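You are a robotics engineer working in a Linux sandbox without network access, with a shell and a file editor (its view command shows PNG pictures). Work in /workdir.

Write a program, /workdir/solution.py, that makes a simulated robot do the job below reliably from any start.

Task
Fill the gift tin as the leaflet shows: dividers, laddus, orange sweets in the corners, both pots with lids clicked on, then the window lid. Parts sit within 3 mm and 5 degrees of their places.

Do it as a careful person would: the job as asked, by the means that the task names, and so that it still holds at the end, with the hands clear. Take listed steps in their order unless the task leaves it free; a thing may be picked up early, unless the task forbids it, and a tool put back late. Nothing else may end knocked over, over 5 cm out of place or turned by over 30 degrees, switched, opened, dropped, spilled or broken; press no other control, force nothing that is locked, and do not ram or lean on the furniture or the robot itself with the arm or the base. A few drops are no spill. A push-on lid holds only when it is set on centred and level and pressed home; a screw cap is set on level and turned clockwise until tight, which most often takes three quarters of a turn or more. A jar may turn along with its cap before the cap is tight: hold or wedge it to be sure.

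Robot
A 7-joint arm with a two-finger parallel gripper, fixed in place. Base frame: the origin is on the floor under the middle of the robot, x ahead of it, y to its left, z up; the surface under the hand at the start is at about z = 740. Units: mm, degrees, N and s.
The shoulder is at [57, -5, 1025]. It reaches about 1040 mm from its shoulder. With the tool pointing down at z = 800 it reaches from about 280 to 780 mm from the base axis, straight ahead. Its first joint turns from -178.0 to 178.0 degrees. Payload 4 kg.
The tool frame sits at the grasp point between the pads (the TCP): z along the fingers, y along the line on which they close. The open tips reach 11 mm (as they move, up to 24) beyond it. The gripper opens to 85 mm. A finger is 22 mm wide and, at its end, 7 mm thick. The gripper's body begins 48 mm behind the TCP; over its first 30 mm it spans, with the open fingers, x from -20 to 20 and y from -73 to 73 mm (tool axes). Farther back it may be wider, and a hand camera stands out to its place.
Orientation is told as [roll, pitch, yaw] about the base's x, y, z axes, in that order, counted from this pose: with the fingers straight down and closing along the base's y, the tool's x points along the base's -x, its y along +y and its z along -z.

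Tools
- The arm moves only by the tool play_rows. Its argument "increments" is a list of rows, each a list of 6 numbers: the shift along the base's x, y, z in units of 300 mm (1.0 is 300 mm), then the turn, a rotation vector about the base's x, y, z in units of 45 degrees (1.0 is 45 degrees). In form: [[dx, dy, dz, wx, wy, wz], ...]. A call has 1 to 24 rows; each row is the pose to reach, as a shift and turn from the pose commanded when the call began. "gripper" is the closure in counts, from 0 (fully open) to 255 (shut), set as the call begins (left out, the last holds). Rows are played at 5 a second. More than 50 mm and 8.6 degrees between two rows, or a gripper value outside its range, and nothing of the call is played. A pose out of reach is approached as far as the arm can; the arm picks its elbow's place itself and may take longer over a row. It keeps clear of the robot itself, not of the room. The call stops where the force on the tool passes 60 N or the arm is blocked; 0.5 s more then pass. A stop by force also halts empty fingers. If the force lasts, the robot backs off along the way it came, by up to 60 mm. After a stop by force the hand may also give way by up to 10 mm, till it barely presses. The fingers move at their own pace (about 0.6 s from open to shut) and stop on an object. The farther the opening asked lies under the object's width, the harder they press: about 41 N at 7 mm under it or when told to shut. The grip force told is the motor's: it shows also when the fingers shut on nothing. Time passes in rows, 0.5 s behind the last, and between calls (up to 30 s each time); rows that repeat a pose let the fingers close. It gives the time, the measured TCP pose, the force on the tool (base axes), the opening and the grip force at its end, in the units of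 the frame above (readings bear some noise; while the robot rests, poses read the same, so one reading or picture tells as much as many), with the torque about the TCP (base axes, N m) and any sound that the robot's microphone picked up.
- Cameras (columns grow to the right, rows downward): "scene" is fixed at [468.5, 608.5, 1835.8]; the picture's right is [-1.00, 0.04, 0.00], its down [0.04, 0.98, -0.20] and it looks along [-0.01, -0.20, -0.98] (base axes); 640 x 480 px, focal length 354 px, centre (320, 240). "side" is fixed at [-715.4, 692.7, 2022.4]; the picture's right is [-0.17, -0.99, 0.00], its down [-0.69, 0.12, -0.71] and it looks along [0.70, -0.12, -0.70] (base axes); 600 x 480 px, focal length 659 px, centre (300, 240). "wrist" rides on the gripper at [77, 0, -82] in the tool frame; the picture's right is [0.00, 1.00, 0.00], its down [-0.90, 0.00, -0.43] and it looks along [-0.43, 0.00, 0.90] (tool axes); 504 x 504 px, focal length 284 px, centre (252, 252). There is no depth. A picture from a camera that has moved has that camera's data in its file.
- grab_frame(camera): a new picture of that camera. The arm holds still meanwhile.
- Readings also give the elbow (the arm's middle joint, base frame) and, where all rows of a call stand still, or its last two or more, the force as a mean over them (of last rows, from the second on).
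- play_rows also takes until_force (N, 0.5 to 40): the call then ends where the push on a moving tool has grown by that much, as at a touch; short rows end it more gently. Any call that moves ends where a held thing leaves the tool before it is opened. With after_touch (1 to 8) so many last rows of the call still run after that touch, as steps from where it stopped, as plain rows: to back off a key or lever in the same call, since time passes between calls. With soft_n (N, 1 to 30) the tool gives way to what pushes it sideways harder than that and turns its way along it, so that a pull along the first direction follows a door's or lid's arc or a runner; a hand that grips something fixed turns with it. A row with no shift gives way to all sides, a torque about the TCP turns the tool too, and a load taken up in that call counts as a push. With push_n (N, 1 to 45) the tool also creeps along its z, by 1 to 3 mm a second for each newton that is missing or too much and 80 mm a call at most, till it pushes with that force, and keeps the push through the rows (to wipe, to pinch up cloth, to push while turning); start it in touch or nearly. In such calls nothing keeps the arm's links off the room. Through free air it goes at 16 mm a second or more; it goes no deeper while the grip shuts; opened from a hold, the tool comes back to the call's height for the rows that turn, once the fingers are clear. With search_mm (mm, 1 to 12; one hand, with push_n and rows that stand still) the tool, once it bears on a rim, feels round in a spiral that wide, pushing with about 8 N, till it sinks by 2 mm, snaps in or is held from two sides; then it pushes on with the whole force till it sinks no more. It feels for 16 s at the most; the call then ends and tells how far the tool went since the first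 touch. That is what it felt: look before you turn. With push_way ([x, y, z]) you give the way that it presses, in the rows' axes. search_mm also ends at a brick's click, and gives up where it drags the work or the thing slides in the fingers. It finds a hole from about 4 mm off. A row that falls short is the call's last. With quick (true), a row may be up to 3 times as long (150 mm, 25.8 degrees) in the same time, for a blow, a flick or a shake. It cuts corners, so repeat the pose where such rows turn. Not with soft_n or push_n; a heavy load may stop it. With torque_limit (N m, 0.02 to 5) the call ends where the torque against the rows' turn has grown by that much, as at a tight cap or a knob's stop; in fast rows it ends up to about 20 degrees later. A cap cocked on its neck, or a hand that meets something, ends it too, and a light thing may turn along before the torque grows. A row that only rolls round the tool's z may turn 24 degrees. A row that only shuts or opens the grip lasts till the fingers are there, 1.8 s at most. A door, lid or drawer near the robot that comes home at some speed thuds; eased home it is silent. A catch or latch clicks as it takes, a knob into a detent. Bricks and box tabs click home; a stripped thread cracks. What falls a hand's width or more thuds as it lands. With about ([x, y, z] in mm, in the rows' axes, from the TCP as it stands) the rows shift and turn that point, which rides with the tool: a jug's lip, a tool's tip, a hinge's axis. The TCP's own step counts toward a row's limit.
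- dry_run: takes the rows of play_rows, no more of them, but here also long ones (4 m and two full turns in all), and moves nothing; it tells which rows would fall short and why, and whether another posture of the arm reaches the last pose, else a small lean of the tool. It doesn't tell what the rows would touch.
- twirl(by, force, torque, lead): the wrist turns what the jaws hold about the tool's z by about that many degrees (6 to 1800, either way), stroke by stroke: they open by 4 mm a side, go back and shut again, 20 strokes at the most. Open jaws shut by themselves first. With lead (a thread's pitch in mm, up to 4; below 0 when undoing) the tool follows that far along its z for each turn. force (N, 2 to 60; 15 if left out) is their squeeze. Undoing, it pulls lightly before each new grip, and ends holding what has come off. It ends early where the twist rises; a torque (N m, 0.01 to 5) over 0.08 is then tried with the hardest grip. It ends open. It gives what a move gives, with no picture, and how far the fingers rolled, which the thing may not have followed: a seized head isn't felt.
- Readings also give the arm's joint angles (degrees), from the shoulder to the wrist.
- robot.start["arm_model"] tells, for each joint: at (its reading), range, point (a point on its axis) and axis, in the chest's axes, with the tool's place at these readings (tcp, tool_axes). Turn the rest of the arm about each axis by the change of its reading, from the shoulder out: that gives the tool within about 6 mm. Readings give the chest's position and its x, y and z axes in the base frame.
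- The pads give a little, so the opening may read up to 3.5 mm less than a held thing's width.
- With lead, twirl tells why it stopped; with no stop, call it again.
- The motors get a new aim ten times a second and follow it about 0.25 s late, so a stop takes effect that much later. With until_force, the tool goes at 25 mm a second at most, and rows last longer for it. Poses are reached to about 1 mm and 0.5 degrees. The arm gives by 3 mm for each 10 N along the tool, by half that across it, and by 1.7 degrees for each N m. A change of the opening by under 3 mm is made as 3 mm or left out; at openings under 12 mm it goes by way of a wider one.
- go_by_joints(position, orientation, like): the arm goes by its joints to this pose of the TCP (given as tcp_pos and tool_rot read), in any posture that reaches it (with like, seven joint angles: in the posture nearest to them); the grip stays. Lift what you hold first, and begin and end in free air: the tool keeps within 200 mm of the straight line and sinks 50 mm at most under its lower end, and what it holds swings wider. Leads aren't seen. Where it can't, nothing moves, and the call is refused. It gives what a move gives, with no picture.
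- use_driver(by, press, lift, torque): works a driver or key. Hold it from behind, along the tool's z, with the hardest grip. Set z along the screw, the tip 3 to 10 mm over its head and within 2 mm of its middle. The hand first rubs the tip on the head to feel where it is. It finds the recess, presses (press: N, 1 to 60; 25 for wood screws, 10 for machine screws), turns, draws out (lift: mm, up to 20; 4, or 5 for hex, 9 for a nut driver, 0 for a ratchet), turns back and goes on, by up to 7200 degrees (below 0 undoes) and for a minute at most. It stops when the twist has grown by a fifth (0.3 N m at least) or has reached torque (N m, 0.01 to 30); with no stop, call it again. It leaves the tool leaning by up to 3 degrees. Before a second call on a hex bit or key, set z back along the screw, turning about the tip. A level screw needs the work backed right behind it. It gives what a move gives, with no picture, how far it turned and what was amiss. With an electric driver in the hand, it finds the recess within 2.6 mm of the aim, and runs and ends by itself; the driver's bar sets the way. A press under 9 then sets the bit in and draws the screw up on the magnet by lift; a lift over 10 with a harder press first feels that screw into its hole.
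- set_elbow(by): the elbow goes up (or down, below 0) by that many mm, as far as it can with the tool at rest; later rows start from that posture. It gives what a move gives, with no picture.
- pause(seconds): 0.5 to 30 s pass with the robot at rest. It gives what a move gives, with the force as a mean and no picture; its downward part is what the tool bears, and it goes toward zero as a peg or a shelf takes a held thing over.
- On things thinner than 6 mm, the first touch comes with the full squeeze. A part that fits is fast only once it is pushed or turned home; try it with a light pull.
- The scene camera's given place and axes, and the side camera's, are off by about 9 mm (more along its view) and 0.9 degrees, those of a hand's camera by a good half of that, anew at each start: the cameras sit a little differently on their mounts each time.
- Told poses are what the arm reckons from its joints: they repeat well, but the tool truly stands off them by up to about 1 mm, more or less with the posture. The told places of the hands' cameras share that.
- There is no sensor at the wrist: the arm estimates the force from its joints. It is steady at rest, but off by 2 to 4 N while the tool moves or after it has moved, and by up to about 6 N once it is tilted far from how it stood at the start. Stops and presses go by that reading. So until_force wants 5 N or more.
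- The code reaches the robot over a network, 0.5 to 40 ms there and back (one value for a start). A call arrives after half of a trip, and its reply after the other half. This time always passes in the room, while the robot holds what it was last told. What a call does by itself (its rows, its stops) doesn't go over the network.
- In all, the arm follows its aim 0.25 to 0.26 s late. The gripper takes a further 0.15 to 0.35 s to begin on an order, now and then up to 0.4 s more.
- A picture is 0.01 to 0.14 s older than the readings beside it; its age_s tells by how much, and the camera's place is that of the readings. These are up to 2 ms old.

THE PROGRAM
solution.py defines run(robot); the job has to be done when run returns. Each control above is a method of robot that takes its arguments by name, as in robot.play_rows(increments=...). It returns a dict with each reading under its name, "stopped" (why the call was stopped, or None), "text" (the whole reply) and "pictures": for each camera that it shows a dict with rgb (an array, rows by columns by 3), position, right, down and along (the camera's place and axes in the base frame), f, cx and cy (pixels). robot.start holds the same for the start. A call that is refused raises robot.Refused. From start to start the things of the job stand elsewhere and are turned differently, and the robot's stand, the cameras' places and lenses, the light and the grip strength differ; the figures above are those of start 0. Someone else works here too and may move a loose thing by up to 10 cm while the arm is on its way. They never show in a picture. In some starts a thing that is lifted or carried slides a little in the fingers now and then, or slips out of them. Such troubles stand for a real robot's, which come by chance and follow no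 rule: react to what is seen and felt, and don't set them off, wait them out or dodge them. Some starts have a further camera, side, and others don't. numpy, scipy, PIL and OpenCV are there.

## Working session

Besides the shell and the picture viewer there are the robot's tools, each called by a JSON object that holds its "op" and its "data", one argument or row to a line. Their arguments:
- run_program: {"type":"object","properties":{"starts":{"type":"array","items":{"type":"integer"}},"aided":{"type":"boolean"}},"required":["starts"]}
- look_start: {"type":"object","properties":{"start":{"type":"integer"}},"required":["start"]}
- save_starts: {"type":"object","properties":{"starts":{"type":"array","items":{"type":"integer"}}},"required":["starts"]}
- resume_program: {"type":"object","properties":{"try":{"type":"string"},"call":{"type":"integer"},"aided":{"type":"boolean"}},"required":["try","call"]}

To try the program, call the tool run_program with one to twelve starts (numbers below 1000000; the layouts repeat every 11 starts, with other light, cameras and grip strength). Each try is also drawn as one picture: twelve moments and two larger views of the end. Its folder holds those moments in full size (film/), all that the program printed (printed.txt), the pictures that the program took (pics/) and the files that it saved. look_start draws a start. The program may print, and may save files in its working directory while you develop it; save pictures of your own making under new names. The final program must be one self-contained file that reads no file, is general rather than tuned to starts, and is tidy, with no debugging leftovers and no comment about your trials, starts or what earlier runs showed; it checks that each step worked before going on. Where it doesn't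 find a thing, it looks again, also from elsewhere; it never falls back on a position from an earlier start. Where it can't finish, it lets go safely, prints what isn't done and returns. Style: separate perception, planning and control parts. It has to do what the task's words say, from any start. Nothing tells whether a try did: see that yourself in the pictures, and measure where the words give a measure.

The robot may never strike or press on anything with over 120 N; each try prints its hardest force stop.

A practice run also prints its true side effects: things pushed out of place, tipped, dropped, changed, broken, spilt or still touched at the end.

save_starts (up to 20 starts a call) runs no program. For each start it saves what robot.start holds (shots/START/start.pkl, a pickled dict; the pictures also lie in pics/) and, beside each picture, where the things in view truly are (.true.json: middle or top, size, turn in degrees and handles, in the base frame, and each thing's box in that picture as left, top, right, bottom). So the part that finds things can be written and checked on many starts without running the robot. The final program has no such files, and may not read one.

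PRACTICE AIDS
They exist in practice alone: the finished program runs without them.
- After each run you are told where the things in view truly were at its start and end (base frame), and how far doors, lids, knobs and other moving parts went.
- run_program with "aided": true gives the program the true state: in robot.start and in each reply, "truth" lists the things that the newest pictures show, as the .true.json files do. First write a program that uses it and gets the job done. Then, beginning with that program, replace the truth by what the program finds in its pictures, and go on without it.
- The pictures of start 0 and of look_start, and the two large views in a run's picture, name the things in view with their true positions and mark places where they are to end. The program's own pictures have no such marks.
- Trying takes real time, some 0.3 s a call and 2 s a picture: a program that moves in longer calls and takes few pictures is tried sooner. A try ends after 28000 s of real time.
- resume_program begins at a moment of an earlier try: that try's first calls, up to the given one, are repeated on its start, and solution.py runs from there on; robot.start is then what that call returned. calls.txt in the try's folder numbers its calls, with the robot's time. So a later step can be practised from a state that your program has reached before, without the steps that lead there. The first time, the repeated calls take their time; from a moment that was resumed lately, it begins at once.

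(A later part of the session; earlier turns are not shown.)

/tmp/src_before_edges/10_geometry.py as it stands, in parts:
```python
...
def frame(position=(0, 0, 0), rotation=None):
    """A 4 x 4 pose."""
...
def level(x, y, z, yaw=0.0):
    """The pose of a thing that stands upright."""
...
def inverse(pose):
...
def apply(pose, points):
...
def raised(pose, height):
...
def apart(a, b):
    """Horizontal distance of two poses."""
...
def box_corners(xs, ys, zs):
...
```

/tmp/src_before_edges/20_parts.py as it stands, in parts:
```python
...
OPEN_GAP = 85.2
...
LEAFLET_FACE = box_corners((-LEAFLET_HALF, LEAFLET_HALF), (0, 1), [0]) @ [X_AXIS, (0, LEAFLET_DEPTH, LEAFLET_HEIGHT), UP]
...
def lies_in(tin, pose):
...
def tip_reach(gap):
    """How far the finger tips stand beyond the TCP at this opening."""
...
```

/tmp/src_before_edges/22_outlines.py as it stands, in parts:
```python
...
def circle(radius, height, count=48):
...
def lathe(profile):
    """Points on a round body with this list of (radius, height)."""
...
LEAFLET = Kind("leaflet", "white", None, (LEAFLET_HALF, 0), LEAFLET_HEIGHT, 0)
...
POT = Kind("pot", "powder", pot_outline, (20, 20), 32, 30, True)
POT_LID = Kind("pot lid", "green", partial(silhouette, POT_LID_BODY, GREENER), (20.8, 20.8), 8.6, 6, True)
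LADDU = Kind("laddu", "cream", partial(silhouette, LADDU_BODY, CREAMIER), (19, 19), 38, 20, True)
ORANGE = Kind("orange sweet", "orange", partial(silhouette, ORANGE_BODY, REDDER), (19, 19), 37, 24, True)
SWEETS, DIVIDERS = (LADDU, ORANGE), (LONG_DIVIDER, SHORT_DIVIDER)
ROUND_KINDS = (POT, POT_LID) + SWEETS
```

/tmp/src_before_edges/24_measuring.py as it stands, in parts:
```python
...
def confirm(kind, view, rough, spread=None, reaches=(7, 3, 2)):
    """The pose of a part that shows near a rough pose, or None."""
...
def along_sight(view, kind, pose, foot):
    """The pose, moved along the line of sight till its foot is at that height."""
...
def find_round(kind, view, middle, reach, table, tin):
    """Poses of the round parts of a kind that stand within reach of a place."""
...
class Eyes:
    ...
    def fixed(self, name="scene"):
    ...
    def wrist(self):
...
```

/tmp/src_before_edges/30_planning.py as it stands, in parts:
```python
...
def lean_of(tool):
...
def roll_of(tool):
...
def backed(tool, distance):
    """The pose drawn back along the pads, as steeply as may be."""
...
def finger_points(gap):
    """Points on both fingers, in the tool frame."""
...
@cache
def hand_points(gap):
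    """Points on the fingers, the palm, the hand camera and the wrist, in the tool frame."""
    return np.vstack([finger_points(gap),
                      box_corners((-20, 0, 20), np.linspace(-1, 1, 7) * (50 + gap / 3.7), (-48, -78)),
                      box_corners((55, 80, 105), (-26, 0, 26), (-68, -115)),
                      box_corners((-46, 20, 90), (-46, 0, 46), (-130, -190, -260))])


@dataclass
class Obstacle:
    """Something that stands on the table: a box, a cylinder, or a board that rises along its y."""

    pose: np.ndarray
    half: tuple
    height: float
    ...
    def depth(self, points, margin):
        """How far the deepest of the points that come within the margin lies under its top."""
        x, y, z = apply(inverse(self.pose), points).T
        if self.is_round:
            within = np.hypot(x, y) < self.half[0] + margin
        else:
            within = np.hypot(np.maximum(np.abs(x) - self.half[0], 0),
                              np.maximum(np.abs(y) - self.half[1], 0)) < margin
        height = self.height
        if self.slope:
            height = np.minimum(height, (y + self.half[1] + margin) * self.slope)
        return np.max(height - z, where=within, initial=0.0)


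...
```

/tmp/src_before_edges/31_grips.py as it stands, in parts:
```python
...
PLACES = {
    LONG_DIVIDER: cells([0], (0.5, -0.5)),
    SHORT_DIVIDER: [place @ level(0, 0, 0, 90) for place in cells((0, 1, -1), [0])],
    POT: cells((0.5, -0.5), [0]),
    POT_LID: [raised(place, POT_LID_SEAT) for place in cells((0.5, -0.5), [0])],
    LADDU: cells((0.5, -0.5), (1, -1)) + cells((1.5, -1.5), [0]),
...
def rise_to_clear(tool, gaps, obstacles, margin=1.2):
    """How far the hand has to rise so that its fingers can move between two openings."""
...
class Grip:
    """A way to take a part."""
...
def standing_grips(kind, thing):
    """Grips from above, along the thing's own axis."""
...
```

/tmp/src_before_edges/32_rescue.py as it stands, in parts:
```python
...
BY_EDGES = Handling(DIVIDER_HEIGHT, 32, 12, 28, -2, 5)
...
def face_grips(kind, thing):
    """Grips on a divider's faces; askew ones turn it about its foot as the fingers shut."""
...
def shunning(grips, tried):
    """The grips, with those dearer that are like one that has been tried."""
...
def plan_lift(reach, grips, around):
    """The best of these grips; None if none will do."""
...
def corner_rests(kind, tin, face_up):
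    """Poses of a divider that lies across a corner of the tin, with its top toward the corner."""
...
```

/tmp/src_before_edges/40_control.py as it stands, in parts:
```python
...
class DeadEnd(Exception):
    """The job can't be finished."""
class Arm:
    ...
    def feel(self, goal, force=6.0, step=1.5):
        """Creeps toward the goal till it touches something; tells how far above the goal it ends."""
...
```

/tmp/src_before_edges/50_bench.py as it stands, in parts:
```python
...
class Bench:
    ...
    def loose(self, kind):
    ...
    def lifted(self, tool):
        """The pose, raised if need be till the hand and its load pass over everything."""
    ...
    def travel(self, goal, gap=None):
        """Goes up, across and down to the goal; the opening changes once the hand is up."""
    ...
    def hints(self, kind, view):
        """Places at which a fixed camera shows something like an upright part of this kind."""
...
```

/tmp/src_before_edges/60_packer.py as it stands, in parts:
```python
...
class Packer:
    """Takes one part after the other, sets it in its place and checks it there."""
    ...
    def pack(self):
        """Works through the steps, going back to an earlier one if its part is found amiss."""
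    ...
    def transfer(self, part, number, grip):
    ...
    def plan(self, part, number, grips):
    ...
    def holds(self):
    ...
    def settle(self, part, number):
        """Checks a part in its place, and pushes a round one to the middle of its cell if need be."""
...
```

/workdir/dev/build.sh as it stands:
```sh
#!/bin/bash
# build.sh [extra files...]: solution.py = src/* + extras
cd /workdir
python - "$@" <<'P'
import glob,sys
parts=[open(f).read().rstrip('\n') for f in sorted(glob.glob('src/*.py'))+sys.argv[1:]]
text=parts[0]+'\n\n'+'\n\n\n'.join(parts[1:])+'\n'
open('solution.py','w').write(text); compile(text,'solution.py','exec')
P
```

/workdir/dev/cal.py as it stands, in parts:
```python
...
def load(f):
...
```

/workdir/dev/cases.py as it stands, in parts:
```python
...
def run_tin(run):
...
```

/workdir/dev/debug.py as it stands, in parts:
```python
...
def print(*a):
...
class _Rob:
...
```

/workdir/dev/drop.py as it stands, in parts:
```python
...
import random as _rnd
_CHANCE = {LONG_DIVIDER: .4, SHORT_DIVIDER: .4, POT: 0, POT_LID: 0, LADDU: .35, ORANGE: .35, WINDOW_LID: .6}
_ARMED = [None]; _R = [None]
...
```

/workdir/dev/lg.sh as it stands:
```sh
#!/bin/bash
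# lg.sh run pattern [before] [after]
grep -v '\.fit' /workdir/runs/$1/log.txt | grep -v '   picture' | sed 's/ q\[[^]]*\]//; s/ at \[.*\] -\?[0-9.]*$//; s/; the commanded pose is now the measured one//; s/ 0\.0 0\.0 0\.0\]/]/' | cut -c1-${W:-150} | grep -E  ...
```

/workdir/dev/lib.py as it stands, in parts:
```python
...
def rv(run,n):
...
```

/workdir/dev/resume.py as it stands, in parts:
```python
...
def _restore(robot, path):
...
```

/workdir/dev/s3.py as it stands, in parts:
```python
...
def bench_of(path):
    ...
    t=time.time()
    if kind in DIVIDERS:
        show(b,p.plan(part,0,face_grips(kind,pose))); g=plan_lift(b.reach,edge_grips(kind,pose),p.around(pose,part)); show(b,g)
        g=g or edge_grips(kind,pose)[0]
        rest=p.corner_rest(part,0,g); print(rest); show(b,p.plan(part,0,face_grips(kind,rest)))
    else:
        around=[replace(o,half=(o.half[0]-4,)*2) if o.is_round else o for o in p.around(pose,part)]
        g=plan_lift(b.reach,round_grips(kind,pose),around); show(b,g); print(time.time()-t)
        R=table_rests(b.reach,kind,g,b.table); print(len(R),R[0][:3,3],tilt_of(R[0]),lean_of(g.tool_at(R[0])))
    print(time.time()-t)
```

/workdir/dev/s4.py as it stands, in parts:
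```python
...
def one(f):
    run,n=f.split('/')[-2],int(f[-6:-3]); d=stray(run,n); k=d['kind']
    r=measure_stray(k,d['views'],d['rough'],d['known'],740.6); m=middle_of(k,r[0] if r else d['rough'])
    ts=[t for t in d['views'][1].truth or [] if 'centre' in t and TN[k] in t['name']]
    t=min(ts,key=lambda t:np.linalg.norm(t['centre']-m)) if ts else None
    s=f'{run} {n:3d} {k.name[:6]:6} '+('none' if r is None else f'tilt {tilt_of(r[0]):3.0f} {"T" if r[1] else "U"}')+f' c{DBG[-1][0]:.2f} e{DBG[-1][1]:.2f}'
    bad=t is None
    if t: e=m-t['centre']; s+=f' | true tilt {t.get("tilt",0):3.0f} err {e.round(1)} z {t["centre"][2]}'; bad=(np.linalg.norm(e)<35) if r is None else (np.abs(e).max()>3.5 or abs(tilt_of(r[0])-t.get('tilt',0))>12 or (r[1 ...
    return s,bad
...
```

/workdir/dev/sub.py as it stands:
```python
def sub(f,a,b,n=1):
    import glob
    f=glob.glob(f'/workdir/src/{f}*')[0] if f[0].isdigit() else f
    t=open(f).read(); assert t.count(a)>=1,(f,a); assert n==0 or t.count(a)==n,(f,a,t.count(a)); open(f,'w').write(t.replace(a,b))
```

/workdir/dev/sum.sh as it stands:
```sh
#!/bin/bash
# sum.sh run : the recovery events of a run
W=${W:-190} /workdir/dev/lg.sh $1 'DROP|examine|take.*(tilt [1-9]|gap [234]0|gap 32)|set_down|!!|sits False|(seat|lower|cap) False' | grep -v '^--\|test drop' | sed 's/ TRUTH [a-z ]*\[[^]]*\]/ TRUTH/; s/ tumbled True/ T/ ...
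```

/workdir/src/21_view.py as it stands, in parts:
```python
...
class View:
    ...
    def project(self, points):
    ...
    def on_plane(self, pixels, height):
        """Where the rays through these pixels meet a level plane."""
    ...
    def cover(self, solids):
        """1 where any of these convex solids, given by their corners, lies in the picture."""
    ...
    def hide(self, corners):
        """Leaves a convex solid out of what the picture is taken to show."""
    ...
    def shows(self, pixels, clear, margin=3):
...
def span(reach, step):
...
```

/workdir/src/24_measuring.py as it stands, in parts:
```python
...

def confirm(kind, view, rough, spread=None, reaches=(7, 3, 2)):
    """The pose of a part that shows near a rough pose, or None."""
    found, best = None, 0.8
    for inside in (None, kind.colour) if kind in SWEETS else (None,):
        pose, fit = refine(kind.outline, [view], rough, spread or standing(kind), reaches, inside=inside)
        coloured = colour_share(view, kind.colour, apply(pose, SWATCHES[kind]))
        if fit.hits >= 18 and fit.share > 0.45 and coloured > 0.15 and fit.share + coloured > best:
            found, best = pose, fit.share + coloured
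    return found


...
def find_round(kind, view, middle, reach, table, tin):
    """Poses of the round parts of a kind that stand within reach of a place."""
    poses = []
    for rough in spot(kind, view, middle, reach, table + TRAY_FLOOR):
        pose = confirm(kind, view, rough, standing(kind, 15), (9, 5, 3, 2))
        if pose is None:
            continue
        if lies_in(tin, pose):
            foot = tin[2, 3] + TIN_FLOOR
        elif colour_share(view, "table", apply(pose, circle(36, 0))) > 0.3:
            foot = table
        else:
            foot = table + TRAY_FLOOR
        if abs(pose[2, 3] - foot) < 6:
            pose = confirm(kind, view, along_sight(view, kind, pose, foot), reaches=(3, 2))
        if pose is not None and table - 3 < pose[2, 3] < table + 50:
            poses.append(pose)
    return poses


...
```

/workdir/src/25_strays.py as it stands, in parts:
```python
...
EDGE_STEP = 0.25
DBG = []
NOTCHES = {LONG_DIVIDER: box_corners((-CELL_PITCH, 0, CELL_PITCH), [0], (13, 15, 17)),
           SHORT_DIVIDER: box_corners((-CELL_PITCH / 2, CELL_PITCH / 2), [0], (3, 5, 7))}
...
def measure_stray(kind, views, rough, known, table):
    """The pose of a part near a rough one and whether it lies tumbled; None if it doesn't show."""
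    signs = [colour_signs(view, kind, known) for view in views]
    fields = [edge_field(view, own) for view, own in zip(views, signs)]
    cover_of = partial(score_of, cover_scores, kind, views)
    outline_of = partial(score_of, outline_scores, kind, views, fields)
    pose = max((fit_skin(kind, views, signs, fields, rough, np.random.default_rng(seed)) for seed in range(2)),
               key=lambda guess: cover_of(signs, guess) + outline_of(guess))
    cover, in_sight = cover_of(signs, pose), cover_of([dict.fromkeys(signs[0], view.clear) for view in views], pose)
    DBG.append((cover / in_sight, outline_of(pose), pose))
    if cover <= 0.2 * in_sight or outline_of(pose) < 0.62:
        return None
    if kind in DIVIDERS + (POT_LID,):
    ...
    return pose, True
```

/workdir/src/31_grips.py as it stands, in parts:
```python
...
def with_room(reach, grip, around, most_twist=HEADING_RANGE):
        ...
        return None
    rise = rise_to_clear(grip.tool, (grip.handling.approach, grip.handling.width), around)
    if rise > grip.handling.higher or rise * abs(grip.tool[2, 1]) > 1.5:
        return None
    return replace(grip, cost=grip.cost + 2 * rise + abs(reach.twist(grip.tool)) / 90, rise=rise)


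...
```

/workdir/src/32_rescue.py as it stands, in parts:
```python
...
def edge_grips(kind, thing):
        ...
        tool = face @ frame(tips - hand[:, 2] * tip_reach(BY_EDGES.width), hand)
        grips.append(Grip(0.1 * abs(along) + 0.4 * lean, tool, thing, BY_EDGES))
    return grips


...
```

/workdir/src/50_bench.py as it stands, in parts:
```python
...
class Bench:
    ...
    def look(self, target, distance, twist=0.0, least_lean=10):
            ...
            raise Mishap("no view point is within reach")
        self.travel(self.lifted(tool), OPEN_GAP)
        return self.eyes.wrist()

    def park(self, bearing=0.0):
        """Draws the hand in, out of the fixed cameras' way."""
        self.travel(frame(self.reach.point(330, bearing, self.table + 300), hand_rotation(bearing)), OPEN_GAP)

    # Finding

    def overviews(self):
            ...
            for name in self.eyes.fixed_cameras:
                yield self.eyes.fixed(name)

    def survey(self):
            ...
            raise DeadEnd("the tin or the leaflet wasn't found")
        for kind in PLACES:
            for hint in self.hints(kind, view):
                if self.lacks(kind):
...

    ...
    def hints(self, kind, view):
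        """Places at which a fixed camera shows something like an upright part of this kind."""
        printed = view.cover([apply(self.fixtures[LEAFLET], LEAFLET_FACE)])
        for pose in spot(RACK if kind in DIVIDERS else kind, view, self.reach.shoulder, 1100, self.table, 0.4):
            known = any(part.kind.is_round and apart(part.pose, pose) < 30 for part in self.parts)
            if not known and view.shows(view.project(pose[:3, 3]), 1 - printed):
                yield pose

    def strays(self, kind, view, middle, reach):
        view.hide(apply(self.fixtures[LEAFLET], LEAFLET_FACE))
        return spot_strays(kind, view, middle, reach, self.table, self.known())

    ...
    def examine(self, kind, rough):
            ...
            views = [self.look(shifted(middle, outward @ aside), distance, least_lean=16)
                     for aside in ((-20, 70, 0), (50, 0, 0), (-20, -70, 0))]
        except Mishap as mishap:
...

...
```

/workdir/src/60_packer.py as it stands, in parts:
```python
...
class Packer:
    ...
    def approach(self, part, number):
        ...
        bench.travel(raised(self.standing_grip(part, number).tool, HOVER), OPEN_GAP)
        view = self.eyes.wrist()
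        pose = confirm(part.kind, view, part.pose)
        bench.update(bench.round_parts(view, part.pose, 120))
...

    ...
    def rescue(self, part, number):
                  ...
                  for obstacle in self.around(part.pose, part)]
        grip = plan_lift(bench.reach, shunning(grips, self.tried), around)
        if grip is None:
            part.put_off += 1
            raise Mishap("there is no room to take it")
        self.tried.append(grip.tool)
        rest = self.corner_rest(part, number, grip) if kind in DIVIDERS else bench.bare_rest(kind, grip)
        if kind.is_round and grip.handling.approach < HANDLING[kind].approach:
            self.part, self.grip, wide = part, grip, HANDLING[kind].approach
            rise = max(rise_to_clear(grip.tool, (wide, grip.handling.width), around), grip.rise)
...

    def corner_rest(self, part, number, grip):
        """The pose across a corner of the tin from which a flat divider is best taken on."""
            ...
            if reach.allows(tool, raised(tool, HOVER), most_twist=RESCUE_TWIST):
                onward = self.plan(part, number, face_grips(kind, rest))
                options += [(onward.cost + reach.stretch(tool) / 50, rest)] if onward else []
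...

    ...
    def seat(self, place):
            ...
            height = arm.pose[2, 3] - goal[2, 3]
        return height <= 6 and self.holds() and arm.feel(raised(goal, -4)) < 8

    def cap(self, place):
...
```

```bash
cd /workdir; grep -n 'at \[113[0-9]' runs/020_start35/log.txt | head -5; python dev/ov.py 020_start35 3 1 5-10
```

```text
77:   .fit pot v9 x[-29.0 19.3 24.5 0.0 0.0 0.0] 37/70 c1.00 at [1131.5 -530.4 768.5] 0.0
79:   .fit pot v9 x[-17.0 6.2 12.1 0.0 0.0 0.0] 20/96 c0.65 at [1130.0 -504.5 756.2] -0.0
```

View /tmp/m1.png

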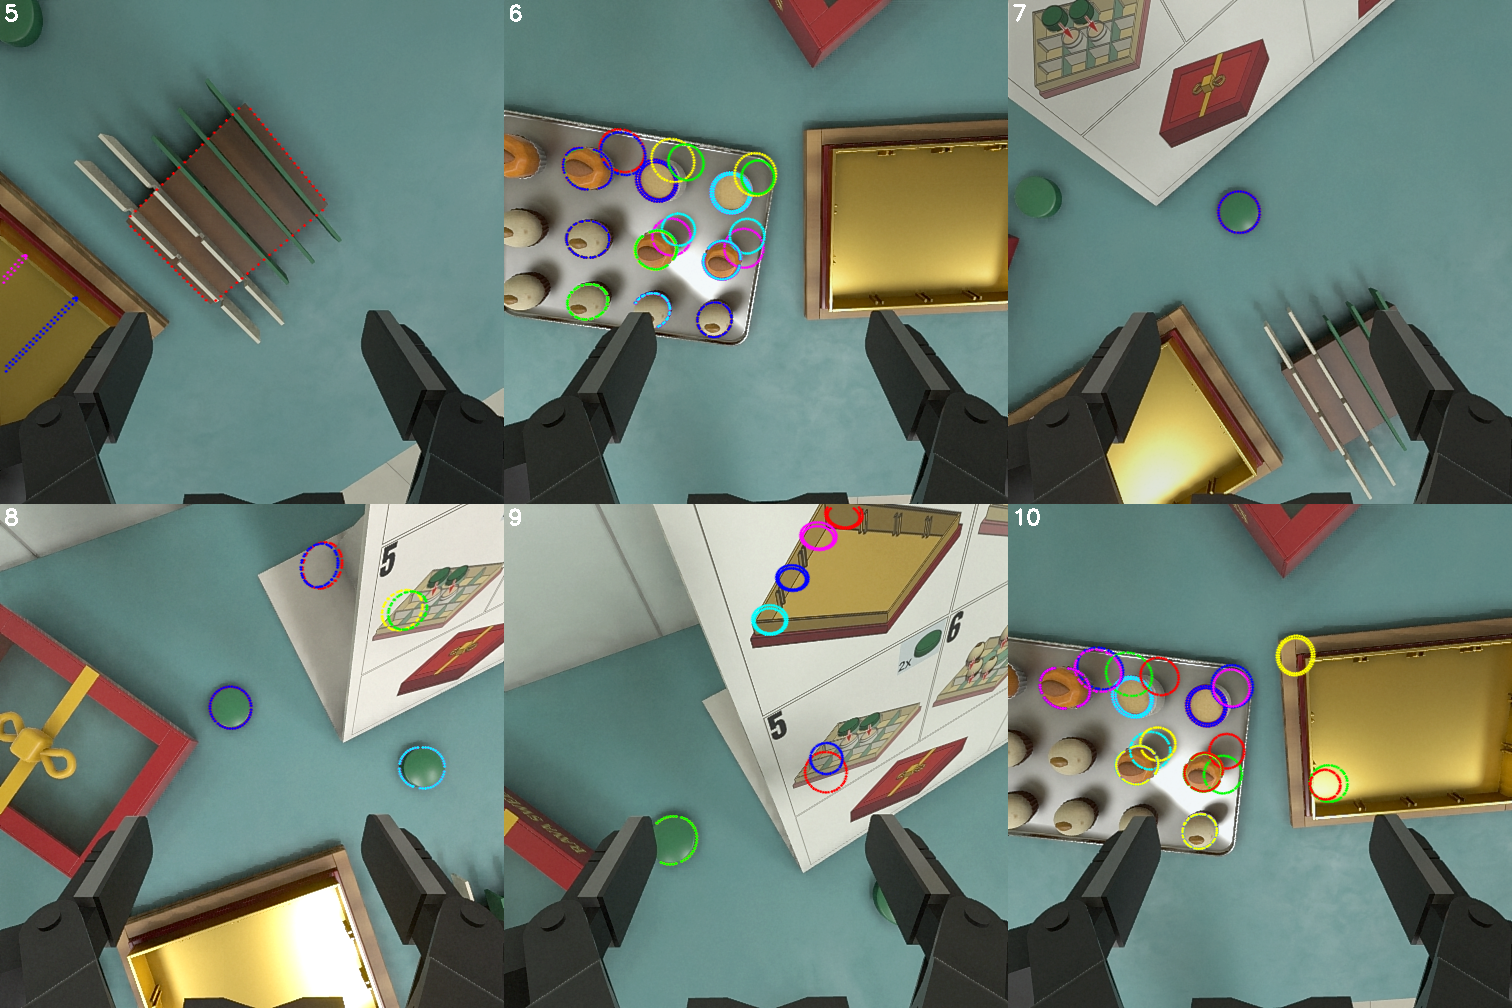

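```bash
cd /workdir; cat > /tmp/e.py <<'E'
exec(open('/workdir/dev/sub.py').read())
sub('24','''        if abs(pose[2, 3] - foot) < 6:
            pose = confirm(kind, view, along_sight(view, kind, pose, foot), reaches=(3, 2))
        if pose is not None and table - 3 < pose[2, 3] < table + 50:
            poses.append(pose)
    return poses
''','''        if abs(pose[2, 3] - foot) < 12:
            poses.append(confirm(kind, view, along_sight(view, kind, pose, foot), reaches=(3, 2), least=0.6))
    return [pose for pose in poses if pose is not None]
''')
sub('24','def confirm(kind, view, rough, spread=None, reaches=(7, 3, 2)):','def confirm(kind, view, rough, spread=None, reaches=(7, 3, 2), least=0.45):')
sub('24','fit.share > 0.45 and coloured','fit.share > least and coloured')
sub('50','''        self.travel(self.lifted(tool), OPEN_GAP)
        return self.eyes.wrist()
''','''        self.travel(self.lifted(tool), OPEN_GAP)
        return self.without_leaflet(self.eyes.wrist())

    def without_leaflet(self, view):
        """The view less the leaflet, on which the parts are printed."""
        if LEAFLET in self.fixtures:
            view.hide(apply(self.fixtures[LEAFLET], LEAFLET_FACE))
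        return view
''')
sub('50','                yield self.eyes.fixed(name)\n','                yield self.without_leaflet(self.eyes.fixed(name))\n')
sub('50','''        for kind in PLACES:
            for hint in self.hints(kind, view):''','''        self.without_leaflet(view)
        for kind in PLACES:
            for hint in self.hints(kind, view):''')
sub('50','''        printed = view.cover([apply(self.fixtures[LEAFLET], LEAFLET_FACE)])
''','')
sub('50','''            known = any(part.kind.is_round and apart(part.pose, pose) < 30 for part in self.parts)
            if not known and view.shows(view.project(pose[:3, 3]), 1 - printed):
''','''            if not any(part.kind.is_round and apart(part.pose, pose) < 30 for part in self.parts):
''')
sub('50','''        view.hide(apply(self.fixtures[LEAFLET], LEAFLET_FACE))
        return spot_strays''','''        return spot_strays''')
sub('60','''        view = self.eyes.wrist()
        pose = confirm(part.kind, view, part.pose)''','''        view = bench.without_leaflet(self.eyes.wrist())
        pose = confirm(part.kind, view, part.pose)''')
E
python /tmp/e.py; cat > dev/s5.py <<'E'
# find_round against the truth on the scan and approach views of aided runs
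exec(open('/workdir/dev/cases.py').read())
from multiprocessing import Pool
TN={LADDU:'laddu',ORANGE:'kesari',POT:'nut powder pot',POT_LID:'pot lid'}
def one(a):
    run,n,tin=a; v=rv(run,n); out=[]
    st=pickle.load(open(sorted(glob.glob(run+'/state_*'))[0],'rb')); v.hide(apply(st['fixtures']['leaflet'],LEAFLET_FACE))
    mid=v.on_plane([[252,200]],760)[0]; T=[t for t in v.truth or [] if 'centre' in t]
    for k in ROUND_KINDS:
        ts=[t for t in T if TN[k] in t['name'] and ('lid' in t['name'])==(k is POT_LID)]
        P=find_round(k,v,mid,180,tin[2,3],tin)
        for p in P:
            d=min([np.linalg.norm(np.array(t['centre'][:2])-p[:2,3]) for t in ts]+[99])
            out.append(('hit' if d<4 else 'off' if d<20 else 'extra' if len(v.truth)<16 else 'unk',run[-11:],n,k.name,p[:3,3].round(),round(d,1)))
        for t in ts:
            c=np.array(t['centre']); ring_=v.project(c+circle(24,0,12))
            if np.abs(c-mid)[:2].max()<150 and v.shows(ring_,v.clear).all() and not t.get('tilt',0) and not any(np.linalg.norm(c[:2]-p[:2,3])<20 for p in P) and not lies_in(tin,level(*c)): out.append(('miss',run[-11:],n,k.name,c,0))
    return out
if __name__=='__main__':
    jobs=[]
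    for pat in sys.argv[1].split(','):
      for run in sorted(glob.glob(f'/workdir/runs/{pat}*')):
        tin=run_tin(run); ms=[int(m[1]) for m in re.finditer(r'picture (\d+) wrist call#\d+ by .*(scan|approach)',open(run+'/log.txt').read())]
        jobs+=[(run,n,tin) for n in ms[:int(sys.argv[2])]]
    cv2.setNumThreads(1)
    with Pool(2) as P: R=[r for o in P.map(one,jobs) for r in o]
    from collections import Counter
    print(len(jobs),Counter(r[0] for r in R))
    for r in R:
        if r[0] in('extra','off','miss'): print(*r)
E
python - <<'E'
import pickle
d=pickle.load(open('/workdir/runs/020_start35/v008.pkl','rb')); print({t['name'] for t in d['truth']})
E
time OMP_NUM_THREADS=1 python dev/s5.py 013,020 22 | head -50
```

```text
{'short divider', 'long divider', 'kesari sweet', 'nut powder pot', 'rava laddu'}
127 Counter({'hit': 375, 'unk': 73})
real	0m11.642s
user	0m21.184s
sys	0m0.500s
```

```bash
cd /workdir; sed -i "s/if r\[0\] in('extra','off','miss'): print/if r[0] in('extra','off','miss') or r[0]=='unk' and r[3]!='pot lid': print/" dev/s5.py; OMP_NUM_THREADS=1 python dev/s5.py 013,020 22 | head -30;  OMP_NUM_THREADS=1 python dev/s5.py 020 200 | awk '$1!="unk"' | head -30
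```

```text
127 Counter({'hit': 375, 'unk': 73})
unk 013_start22 6 pot [374. 620. 744.] 66.2
unk 013_start22 9 pot [374. 619. 744.] 66.3
unk 013_start23 6 pot [771.  66. 744.] 66.3
unk 013_start23 7 pot [771.  66. 744.] 66.0
unk 013_start23 8 pot [771.  66. 744.] 66.1
unk 013_start23 9 pot [771.  66. 744.] 66.1
unk 013_start23 26 pot [771.  66. 744.] 66.6
unk 013_start24 6 pot [682.  -3. 745.] 67.2
unk 013_start24 24 pot [681.  -3. 744.] 67.2
unk 013_start24 27 pot [681.  -3. 744.] 99
unk 020_start33 6 pot [374. 620. 745.] 65.9
unk 020_start33 8 pot [373. 620. 745.] 65.5
unk 020_start34 6 pot [771.  66. 744.] 66.5
unk 020_start34 7 pot [771.  66. 744.] 66.7
unk 020_start34 25 pot [771.  66. 744.] 66.6
unk 020_start34 28 pot [771.  66. 744.] 99
unk 020_start35 6 pot [681.  -1. 744.] 65.9
unk 020_start35 10 pot [681.  -1. 744.] 65.4
unk 020_start35 13 pot [681.  -1. 744.] 65.6
unk 020_start35 25 pot [681.   1. 744.] 65.3
unk 020_start35 32 pot [678.   2. 744.] 65.5
unk 020_start35 36 pot [675.   2. 744.] 66.4
unk 020_start35 40 pot [675.   2. 744.] 66.2
unk 020_start35 44 pot [674.   3. 744.] 65.9
121 Counter({'hit': 515, 'unk': 48})
```

```bash
cd /workdir; cat > /tmp/e.py <<'E'
exec(open('/workdir/dev/sub.py').read())
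sub('25','DBG = []\n','')
sub('25','    DBG.append((cover / in_sight, outline_of(pose), pose))\n','')
sub('/workdir/dev/s4.py',"""+f' c{DBG[-1][0]:.2f} e{DBG[-1][1]:.2f}'""",'')
t=open('/workdir/src/30_planning.py').read()
a=t.index('@cache\ndef hand_points'); b=t.index('@dataclass\nclass Obstacle')
t=t[:a]+'''@cache
def hand_points(gap):
    """Points on the fingers, their links, the palm, the hand camera and the wrist, in the tool frame."""
    tip = tip_reach(gap)
    joints = [(14, gap / 2 + 21, tip - 36), (15, gap / 2 + 31, tip - 51), (16, 64 + gap / 12, -63 - gap / 3.6), (25, 42, -105)]
    links = [box_corners(np.linspace(-x, x, 8), (-y, y), [z])
             for start, end in itertools.pairwise(joints) for x, y, z in np.linspace(start, end, 11)]
    return np.vstack([finger_points(gap), *links, box_corners((-20, 0, 20), span(40, 4), (-48, -63, -78)),
                      box_corners((55, 80, 105), (-26, 0, 26), (-68, -115)),
                      box_corners((20, 90), (-46, 0, 46), (-130, -190, -260)),
                      lathe([(46, z) for z in range(-105, -261, -25)])])


'''+t[b:]
open('/workdir/src/30_planning.py','w').write(t)
sub('30','''        x, y, z = apply(inverse(self.pose), points).T
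''','''        x, y, z = apply(inverse(self.pose), points[points[:, 2] < self.pose[2, 3] + self.height]).T
''')
sub('31','''    rise = rise_to_clear(grip.tool, (grip.handling.approach, grip.handling.width), around)
    if rise > grip.handling.higher or rise * abs(grip.tool[2, 1]) > 1.5:
        return None
''','''    rolled, rise = abs(grip.tool[2, 1]), 0.0
    for back in (0, 9, 18, 30, 45) if rolled > 0.1 else [0]:
        rise = max(rise, rise_to_clear(backed(grip.tool, back), (grip.handling.approach, grip.handling.width), around))
        if rise > grip.handling.higher or rise * rolled > 1.5:
            return None
''')
sub('32','''        grips.append(Grip(0.1 * abs(along) + 0.4 * lean, tool, thing, BY_EDGES))
    return grips''','''        grips.append(Grip(0.1 * abs(along) + 0.4 * lean, tool, thing, BY_EDGES))
    return grips if abs(across[2]) < 0.7 else []''')
sub('60','''        if kind in DIVIDERS:
            grip = self.plan(part, number, shunning(face_grips(kind, part.pose), self.tried))
            if grip is not None:
                self.tried.append(grip.tool)
                self.transfer(part, number, grip)
                self.settle(part, number)
                return
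''','')
sub('60','''        grip = plan_lift(bench.reach, shunning(grips, self.tried), around)
''','''        grip = plan_lift(bench.reach, shunning(grips, self.tried), around)
        direct = self.face_grip(part, number, part.pose) if kind in DIVIDERS else None
        if direct and not (grip and grip.cost + 35 < direct.cost):
            self.tried.append(direct.tool)
            self.transfer(part, number, direct)
            self.settle(part, number)
            return
''')
sub('60','''    def corner_rest(self''','''    def face_grip(self, part, number, pose):
        return self.plan(part, number, shunning(face_grips(part.kind, pose), self.tried))

    def corner_rest(self''')
sub('60','onward = self.plan(part, number, face_grips(kind, rest))','onward = self.face_grip(part, number, rest)')
sub('60','''        return height <= 6 and self.holds() and arm.feel(raised(goal, -4)) < 8
''','''        deep_enough = 12 if self.part.kind in DIVIDERS else 7
        return height < deep_enough and self.holds() and arm.feel(raised(goal, -4)) < deep_enough
''')
sub('50','((-20, 70, 0), (50, 0, 0), (-20, -70, 0))','((-32, 68, 0), (52, 0, 0), (-32, -68, 0))')
E
python /tmp/e.py; cat > /tmp/a.py <<'E'
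exec(open('/workdir/dev/s3.py').read())
for run in ('020_start33','020_start34','020_start35','013_start24'):
    f=min(glob.glob(f'/workdir/runs/{run}/state_*'),key=lambda f:int(f.split('_')[-1][:-3]))
    b=bench_of(f[14:]); p=Packer(b); t=time.time()
    ok=[p.plan(q,0,standing_grips(q.kind,q.pose)) for q in b.parts]
    print(run,[(q.kind.name[:7],q.pose[:3,3].round()) for q,g in zip(b.parts,ok) if g is None],f'{time.time()-t:.1f}s')
    for kind in DIVIDERS:
      part=b.loose(kind)[0]; t=time.time()
      for rest in corner_rests(kind,b.tin,1):
        g=p.face_grip(part,0,rest); print('  ',kind.name[:4],rest[:2,3].round(),None if g is None else (round(g.cost,1),round(roll_of(g.tool)),round(lean_of(g.tool)),round((inverse(rest)@g.tool)[0,3])),end='')
      print(f' {time.time()-t:.1f}s')
E
python /tmp/a.py
```

```text
020_start33 [] 1.7s
   long [435. 453.] (np.float64(24.8), -60, 0, 34)   long [435. 483.] (np.float64(26.3), -60, 0, 64)   long [486. 534.] None   long [516. 534.] None   long [552. 365.] (np.float64(26.4), 60, 0, -65)   long [522. 365.] (np.float64(24.8), 60, 0, -35)   long [604. 447.] None   long [604. 417.] None 1.0s
   shor [435. 453.] (np.float64(23.1), -60, 0, 35)   shor [435. 483.] (np.float64(29.1), -60, 12, 63)   shor [486. 534.] None   shor [516. 534.] None   shor [552. 365.] (np.float64(29.1), 60, 12, -63)   shor [522. 365.] (np.float64(23.1), 60, 0, -35)   shor [604. 447.] None   shor [604. 417.] None 0.8s
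020_start34 [] 1.8s
   long [577. -89.] (np.float64(24.3), 60, 0, 36)   long [598. -67.] (np.float64(23.5), -60, 0, -36)   long [671. -67.] None   long [692. -88.] None   long [ 599. -233.] (np.float64(26.3), 60, 0, -64)   long [ 577. -212.] (np.float64(24.8), 60, 0, -34)   long [ 692. -212.] None   long [ 671. -233.] None 1.0s
   shor [577. -89.] (np.float64(23.1), -60, 0, 35)   shor [598. -67.] (np.float64(23.5), -60, 0, -35)   shor [671. -67.] None   shor [692. -88.] None   shor [ 599. -233.] (np.float64(28.8), 60, 12, -63)   shor [ 577. -212.] (np.float64(22.7), 60, 0, -35)   shor [ 692. -212.] None   shor [ 671. -233.] None 0.7s
020_start35 [('pot', array([1132., -530.,  769.]))] 2.4s
   long [ 578. -137.] (np.float64(24.2), 60, 0, 36)   long [ 599. -116.] (np.float64(25.7), 60, 0, 66)   long [ 671. -116.] None   long [ 693. -137.] None   long [ 599. -282.] (np.float64(26.2), 60, 0, -65)   long [ 578. -261.] (np.float64(24.7), 60, 0, -35)   long [ 693. -260.] None   long [ 672. -282.] None 1.0s
   shor [ 578. -137.] (np.float64(23.2), -60, 0, 35)   shor [ 599. -116.] (np.float64(28.2), -60, 12, -27)   shor [ 671. -116.] None   shor [ 693. -137.] None   shor [ 599. -282.] (np.float64(28.8), 60, 12, -63)   shor [ 578. -261.] (np.float64(22.7), 60, 0, -35)   shor [ 693. -260.] None   shor [ 672. -282.] None 0.7s
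013_start24 [] 2.3s
   long [ 578. -139.] (np.float64(24.2), 60, 0, 35)   long [ 599. -117.] (np.float64(25.7), 60, 0, 65)   long [ 671. -117.] None   long [ 693. -138.] None   long [ 599. -283.] (np.float64(26.2), 60, 0, -64)   long [ 578. -262.] (np.float64(24.7), 60, 0, -34)   long [ 693. -262.] None   long [ 672. -283.] None 0.9s
   shor [ 578. -139.] (np.float64(23.2), -60, 0, 35)   shor [ 599. -117.] (np.float64(28.2), -60, 12, -27)   shor [ 671. -117.] None   shor [ 693. -138.] None   shor [ 599. -283.] (np.float64(28.8), 60, 12, -63)   shor [ 578. -262.] (np.float64(22.7), 60, 0, -35)   shor [ 693. -262.] None   shor [ 672. -283.] None 0.7s
```

```bash
cd /workdir; cat dev/t6.py; ls runs/020_start33/state_* | sed 's/.*state_//; s/.pk//' | sort -n | head -12 | xargs; dev/sum.sh 020_start33 | head -12
```

```text
def run(robot):
    robot=_Rob(robot); z=robot.start['tcp_pos']
    path,at,kind=('013_start22/state_90.pk',(702,213),SHORT_DIVIDER) if z[1]>0 else ('013_start24/state_448.pk',(608,-127),ORANGE) if z[1]>-200 else ('013_start24/state_468.pk',(579,-276),ORANGE)
    b=_restore(robot,'/workdir/runs/'+path); b.missed_at=[level(*at,740)]; p=Packer(b)
    n=1 if kind in DIVIDERS else len(p.open_places(kind))
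    try:
        for _ in range(9):
            try: p.fill_place(kind); p.setbacks=0
            except Mishap as m: print(m); p.setbacks+=1; p.recover()
            if len(p.open_places(kind))<n: break
    finally: _pk.dump(_OVER, open('over.pk', 'wb'))
31 56 66 96 149 168 189 204 220 236 252 268
DROP long [602 395 836]
examine long v16 [640 361 745] tilt 88 x 50 up -40 T TRUTH d[-0.1 -0.8 -4.0] tilt 90
take long cost 19.7 at [640 361 745] tilt 88 lean 17 roll 0 twist 16 rise 1.4 gap 32
set_down [552 365 775] tilt 90 lean 18 twist -31
examine long v19 [553 354 775] tilt 90 x 0 up -90 T TRUTH d[-0.4 -0.3 -1.8] tilt 90
take long cost 23.2 at [553 354 775] tilt 90 lean -2 roll 60 twist -34 rise 0.0 gap 32
seat False [0.5 0.3 4.3 0.1 0.2 0.1]
seat False [0.6 0.1 4.8 0.1 0.1 -0.2]
seat False [0.6 -0.2 4.8 0.2 0.1 0.1]
!! #144 v24 Long: it won't go into its place.
examine long v26 [552 358 775] tilt 92 x 1 up -89 T TRUTH d[-0.6 -0.6 -1.2] tilt 90
take long cost 25.2 at [552 358 775] tilt 92 lean -1 roll 62 twist -32 rise 0.0 gap 32
```

```bash
cd /workdir; cat > dev/go.py <<'E'
# practice overlay: go on from the state named in dev/go.txt ("run/state_N.pk steps")
def run(robot):
    robot=_Rob(robot); path,steps=open('/workdir/dev/go.txt').read().split()
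    b=_restore(robot,'/workdir/runs/'+path); p=Packer(b); left=[int(steps)]; f0=Packer.fill_place
    def f(s,k):
        left[0]-=1
        if left[0]<0: raise DeadEnd('end of test')
        f0(s,k)
    Packer.fill_place=f
    try: p.pack(); print('The tin is filled')
    except DeadEnd as e: print(f'Giving up {e}')
    finally: _pk.dump(_OVER, open('over.pk', 'wb'))
E
sed -i 's/POT_LID: 0,/POT_LID: .3,/' dev/drop.py; dev/build.sh dev/debug.py dev/drop.py
```

```text
(no output)
```

{"op": "run_program", "data": {
  "starts": [33,34,35,36],
  "aided": true
}}

```text
start 33: the program ran to its end; ended at 2463 s after 1068 calls; force stops 0; side effects: none; picture: runs/023_start33/film.png
truly, at the start (base frame, mm): long divider middle [643.0, 304.0, 762.0], turned 33.0 degrees; long divider middle [658.0, 282.0, 762.0], turned 33.0 degrees; short divider middle [673.0, 259.0, 762.0], turned 33.0 degrees; short divider middle [687.0, 236.0, 762.0], turned 33.0 degrees; short divider middle [702.0, 214.0, 762.0], turned 33.0 degrees; rava laddu middle [134.0, 655.0, 762.0], turned -42.0 degrees; rava laddu middle [184.0, 609.0, 762.0], turned -42.0 degrees; rava laddu middle [233.0, 564.0, 762.0], turned -42.0 degrees; rava laddu middle [283.0, 519.0, 762.0], turned -42.0 degrees; rava laddu middle [180.0, 705.0, 762.0], turned -42.0 degrees; rava laddu middle [230.0, 660.0, 762.0], turned -42.0 degrees; kesari sweet middle [279.0, 614.0, 762.0], turned -42.0 degrees; kesari sweet middle [328.0, 569.0, 762.0], turned -42.0 degrees; kesari sweet middle [226.0, 755.0, 762.0], turned -42.0 degrees; kesari sweet middle [276.0, 710.0, 762.0], turned -42.0 degrees; nut powder pot middle [325.0, 664.0, 760.0], turned -42.0 degrees
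truly, at the end (base frame, mm): long divider middle [539.0, 467.0, 760.0], turned 135.0 degrees; long divider middle [503.0, 430.0, 760.0], turned 135.0 degrees; short divider middle [485.0, 484.0, 774.0], turned -135.0 degrees; short divider middle [422.0, 448.0, 774.0], turned 88.0 degrees; short divider middle [521.0, 449.0, 760.0], turned 45.0 degrees; rava laddu middle [134.0, 655.0, 762.0], turned -42.0 degrees; rava laddu middle [184.0, 609.0, 762.0], turned -42.0 degrees; rava laddu middle [233.0, 564.0, 762.0], turned -42.0 degrees; rava laddu middle [283.0, 519.0, 762.0], turned -42.0 degrees; rava laddu middle [180.0, 705.0, 762.0], turned -42.0 degrees; rava laddu middle [230.0, 660.0, 762.0], turned -42.0 degrees; kesari sweet middle [279.0, 614.0, 762.0], turned -42.0 degrees; kesari sweet middle [328.0, 569.0, 762.0], turned -42.0 degrees; kesari sweet middle [226.0, 755.0, 762.0], turned -42.0 degrees; kesari sweet middle [276.0, 710.0, 762.0], turned -42.0 degrees; nut powder pot middle [325.0, 664.0, 760.0], turned -42.0 degrees
#1067 v140 Giving up: a short divider keeps going wrong. Not done: short divider, pot, pot lid, laddu, orange sweet, window lid

start 34: the program ran to its end; ended at 1106 s after 673 calls; force stops 0; side effects: none; picture: runs/023_start34/film.png
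truly, at the start (base frame, mm): long divider middle [626.0, -321.0, 762.0], turned 5.0 degrees; long divider middle [628.0, -348.0, 762.0], turned 5.0 degrees; short divider middle [630.0, -375.0, 762.0], turned 5.0 degrees; short divider middle [632.0, -402.0, 762.0], turned 5.0 degrees; short divider middle [634.0, -429.0, 762.0], turned 5.0 degrees; rava laddu middle [614.0, 250.0, 762.0], turned -84.0 degrees; rava laddu middle [621.0, 184.0, 762.0], turned -84.0 degrees; rava laddu middle [629.0, 117.0, 762.0], turned -84.0 degrees; rava laddu middle [636.0, 51.0, 762.0], turned -84.0 degrees; rava laddu middle [681.0, 258.0, 762.0], turned -84.0 degrees; rava laddu middle [689.0, 191.0, 762.0], turned -84.0 degrees; kesari sweet middle [696.0, 125.0, 762.0], turned -84.0 degrees; kesari sweet middle [704.0, 58.0, 762.0], turned -84.0 degrees; kesari sweet middle [749.0, 265.0, 762.0], turned -84.0 degrees; kesari sweet middle [756.0, 199.0, 762.0], turned -84.0 degrees; nut powder pot middle [764.0, 132.0, 760.0], turned -84.0 degrees
truly, at the end (base frame, mm): long divider middle [662.0, -149.0, 760.0], turned 90.0 degrees; long divider middle [611.0, -149.0, 760.0], turned -90.0 degrees; short divider middle [636.0, -98.0, 760.0], turned 0.0 degrees; short divider middle [636.0, -200.0, 760.0], turned 0.0 degrees; short divider middle [637.0, -150.0, 760.0], turned 0.0 degrees; rava laddu middle [614.0, 250.0, 762.0], turned -84.0 degrees; rava laddu middle [621.0, 184.0, 762.0], turned -84.0 degrees; rava laddu middle [629.0, 117.0, 762.0], turned -84.0 degrees; rava laddu middle [636.0, 51.0, 762.0], turned -84.0 degrees; rava laddu middle [681.0, 258.0, 762.0], turned -84.0 degrees; rava laddu middle [689.0, 191.0, 762.0], turned -84.0 degrees;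 kesari sweet middle [696.0, 125.0, 762.0], turned -84.0 degrees; kesari sweet middle [704.0, 58.0, 762.0], turned -84.0 degrees; kesari sweet middle [749.0, 265.0, 762.0], turned -84.0 degrees; kesari sweet middle [756.0, 199.0, 762.0], turned -84.0 degrees; nut powder pot middle [461.0, -450.0, 760.0], turned -132.0 degrees
#672 v115 Giving up: a pot lid keeps going wrong. Not done: pot lid, laddu, orange sweet, window lid

start 35: the program ran to its end; ended at 283 s after 148 calls; force stops 0; side effects: none; picture: runs/023_start35/film.png
truly, at the start (base frame, mm): long divider middle [575.0, -389.0, 762.0], turned -1.0 degrees; long divider middle [575.0, -416.0, 762.0], turned -1.0 degrees; short divider middle [574.0, -443.0, 762.0], turned -1.0 degrees; short divider middle [574.0, -470.0, 762.0], turned -1.0 degrees; short divider middle [573.0, -497.0, 762.0], turned -1.0 degrees; rava laddu middle [590.0, 222.0, 762.0], turned -102.0 degrees; rava laddu middle [576.0, 157.0, 762.0], turned -102.0 degrees; rava laddu middle [562.0, 91.0, 762.0], turned -102.0 degrees; rava laddu middle [548.0, 26.0, 762.0], turned -102.0 degrees; rava laddu middle [656.0, 208.0, 762.0], turned -102.0 degrees; rava laddu middle [642.0, 142.0, 762.0], turned -102.0 degrees; kesari sweet middle [628.0, 77.0, 762.0], turned -102.0 degrees; kesari sweet middle [614.0, 11.0, 762.0], turned -102.0 degrees; kesari sweet middle [723.0, 194.0, 762.0], turned -102.0 degrees; kesari sweet middle [709.0, 128.0, 762.0], turned -102.0 degrees; nut powder pot middle [695.0, 63.0, 760.0], turned -102.0 degrees
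truly, at the end (base frame, mm): long divider middle [661.0, -201.0, 760.0], turned -91.0 degrees; long divider middle [610.0, -200.0, 760.0], turned -90.0 degrees; short divider middle [574.0, -442.0, 762.0], turned -1.0 degrees; short divider middle [636.0, -150.0, 760.0], turned 0.0 degrees; short divider middle [635.0, -200.0, 760.0], turned 0.0 degrees; rava laddu middle [590.0, 222.0, 762.0], turned -102.0 degrees; rava laddu middle [576.0, 157.0, 762.0], turned -102.0 degrees; rava laddu middle [562.0, 91.0, 762.0], turned -102.0 degrees; rava laddu middle [548.0, 26.0, 762.0], turned -102.0 degrees; rava laddu middle [656.0, 208.0, 762.0], turned -102.0 degrees; rava laddu middle [642.0, 142.0, 762.0], turned -102.0 degrees; kesari sweet middle [628.0, 77.0, 762.0], turned -102.0 degrees; kesari sweet middle [614.0, 11.0, 762.0], turned -102.0 degrees; kesari sweet middle [723.0, 194.0, 762.0], turned -102.0 degrees; kesari sweet middle [709.0, 128.0, 762.0], turned -102.0 degrees; nut powder pot middle [695.0, 63.0, 760.0], turned -102.0 degrees
#146 v28 Giving up: test drop. Not done: short divider, pot, pot lid, laddu, orange sweet, window lid

start 36: the program ran to its end; ended at 1282 s after 761 calls; force stops 0; side effects: none; picture: runs/023_start36/film.png
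truly, at the start (base frame, mm): long divider middle [647.0, -261.0, 762.0], turned 1.0 degrees; long divider middle [647.0, -288.0, 762.0], turned 1.0 degrees; short divider middle [647.0, -315.0, 762.0], turned 1.0 degrees; short divider middle [648.0, -342.0, 762.0], turned 1.0 degrees; short divider middle [648.0, -369.0, 762.0], turned 1.0 degrees; rava laddu middle [557.0, 286.0, 762.0], turned -67.0 degrees; rava laddu middle [583.0, 224.0, 762.0], turned -67.0 degrees; rava laddu middle [609.0, 162.0, 762.0], turned -67.0 degrees; rava laddu middle [636.0, 101.0, 762.0], turned -67.0 degrees; rava laddu middle [619.0, 312.0, 762.0], turned -67.0 degrees; rava laddu middle [646.0, 251.0, 762.0], turned -67.0 degrees; kesari sweet middle [672.0, 189.0, 762.0], turned -67.0 degrees; kesari sweet middle [698.0, 127.0, 762.0], turned -67.0 degrees; kesari sweet middle [682.0, 339.0, 762.0], turned -67.0 degrees; kesari sweet middle [708.0, 277.0, 762.0], turned -67.0 degrees; nut powder pot middle [734.0, 216.0, 760.0], turned -67.0 degrees
truly, at the end (base frame, mm): long divider middle [661.0, -100.0, 760.0], turned 90.0 degrees; long divider middle [610.0, -100.0, 760.0], turned 90.0 degrees; short divider middle [635.0, -151.0, 760.0], turned 0.0 degrees; short divider middle [636.0, -49.0, 760.0], turned 0.0 degrees; short divider middle [636.0, -100.0, 760.0], turned 0.0 degrees; rava laddu middle [557.0, 286.0, 762.0], turned -67.0 degrees; rava laddu middle [583.0, 224.0, 762.0], turned -67.0 degrees; rava laddu middle [609.0, 162.0, 762.0], turned -67.0 degrees; rava laddu middle [636.0, 101.0, 762.0], turned -67.0 degrees; rava laddu middle [619.0, 312.0, 762.0], turned -67.0 degrees; rava laddu middle [646.0, 251.0, 762.0], turned -67.0 degrees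; kesari sweet middle [672.0, 189.0, 762.0], turned -67.0 degrees; kesari sweet middle [698.0, 127.0, 762.0], turned -67.0 degrees; kesari sweet middle [682.0, 339.0, 762.0], turned -67.0 degrees; kesari sweet middle [708.0, 277.0, 762.0], turned -67.0 degrees; nut powder pot middle [636.0, -126.0, 766.0], turned -89.0 degrees
#759 v150 Giving up: a pot lid keeps going wrong. Not done: pot lid, laddu, orange sweet, window lid
```

```bash
cd /workdir; dev/sum.sh 023_start33 | cut -c1-120 | head -44; echo; dev/sum.sh 023_start35 | cut -c1-120
```

```text
DROP short [670 262 835]
seat False [-0.1 0.3 13.7 0.0 0.3 -0.1]
seat False [0.6 0.5 13.7 0.1 0.1 0.0]
seat False [0.7 0.3 13.4 -0.4 0.1 -0.1]
!! #184 v24 Short: it won't go into its place.
examine short v26 [674 262 769] tilt 0 x 33 up 0 U TRUTH d[-0.1 -0.8 -0.8] tilt 0
seat False [1.5 1.5 15.7 0.6 -0.4 0.2]
seat False [1.4 0.2 15.4 0.1 -0.1 0.0]
seat False [0.6 0.3 15.0 0.2 -0.2 0.0]
!! #305 v33 Short: it won't go into its place.
examine short v35 [671 263 770] tilt 0 x 33 up 0 U TRUTH d[-0.3 -0.2 -1.6] tilt 0
take short cost 0.3 at [671 263 770] tilt 0 lean 0 roll -0 twist 10 rise 0.0 gap 20
seat False [0.2 1.0 20.9 0.4 -0.4 0.0]
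seat False [1.1 -0.2 30.0 -0.1 -0.1 0.1]
seat False [-0.6 0.5 24.3 -0.1 0.6 0.1]
!! #399 v41 Short: it won't go into its place.
examine short v43 [670 264 770] tilt 0 x 32 up 0 U TRUTH d[-0.4 -0.1 -1.6] tilt 0
seat False [2.2 2.1 27.8 0.6 -0.9 0.0]
seat False [0.6 1.8 28.0 0.2 -0.5 0.0]
seat False [-0.5 0.5 21.7 0.1 -0.1 0.2]
!! #499 v50 Short: it won't go into its place.
examine short v52 [668 265 769] tilt 0 x 32 up 0 U TRUTH d[-0.7 -0.3 -0.9] tilt 0
DROP short [664 263 824]
examine short v58 [666 266 770] tilt 0 x 32 up 0 U TRUTH d[0.1 0.2 -1.2] tilt 0
seat False [2.2 2.0 28.0 0.5 -0.6 0.0]
seat False [1.1 1.6 27.9 0.3 -0.6 0.1]
seat False [1.2 1.5 27.7 0.3 -0.3 -0.2]
!! #607 v64 Short: it won't go into its place.
examine short v66 [665 268 770] tilt 0 x 32 up 0 U TRUTH d[0.0 -0.6 -1.1] tilt 0
take short cost 2.1 at [665 268 770] tilt 0 lean 0 roll -0 twist 8 rise 0.0 gap 20
seat False [2.8 2.6 26.9 0.8 -0.8 0.1]
seat False [1.8 2.1 26.9 0.0 -0.3 -0.1]
seat False [0.7 0.5 27.1 0.3 -0.1 0.1]
!! #694 v72 Short: it won't go into its place.
examine short v74 [664 270 770] tilt 0 x 32 up 0 U TRUTH d[0.6 -0.2 -1.1] tilt 0
DROP short [515 452 836]
examine short v80 [508 466 772] tilt 91 x 42 up 132 T TRUTH d[0.5 -0.9 -0.2] tilt 90
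examine short v83 at [587 549 741] none
examine short v86 at [443 354 741] none
take short cost 4.4 at [508 466 772] tilt 91 lean 2 roll -0 twist -4 rise 2.2 gap 32
!! #764 v88 Short: the fingers met something on the way down.
examine short v90 [508 466 772] tilt 92 x 42 up 132 T TRUTH d[0.2 -0.8 -0.9] tilt 90
examine short v93 at [446 357 741] none
examine short v96 at [590 552 741] none

DROP long [661 -215 822]
examine long v17 [660 -199 760] tilt 0 x 90 up 0 U TRUTH d[0.1 -1.9 -0.2] tilt 0
!! #144 v28 Short: stopped in row 4: the held thing left the tool.
DROP short [570 -441 835]
```

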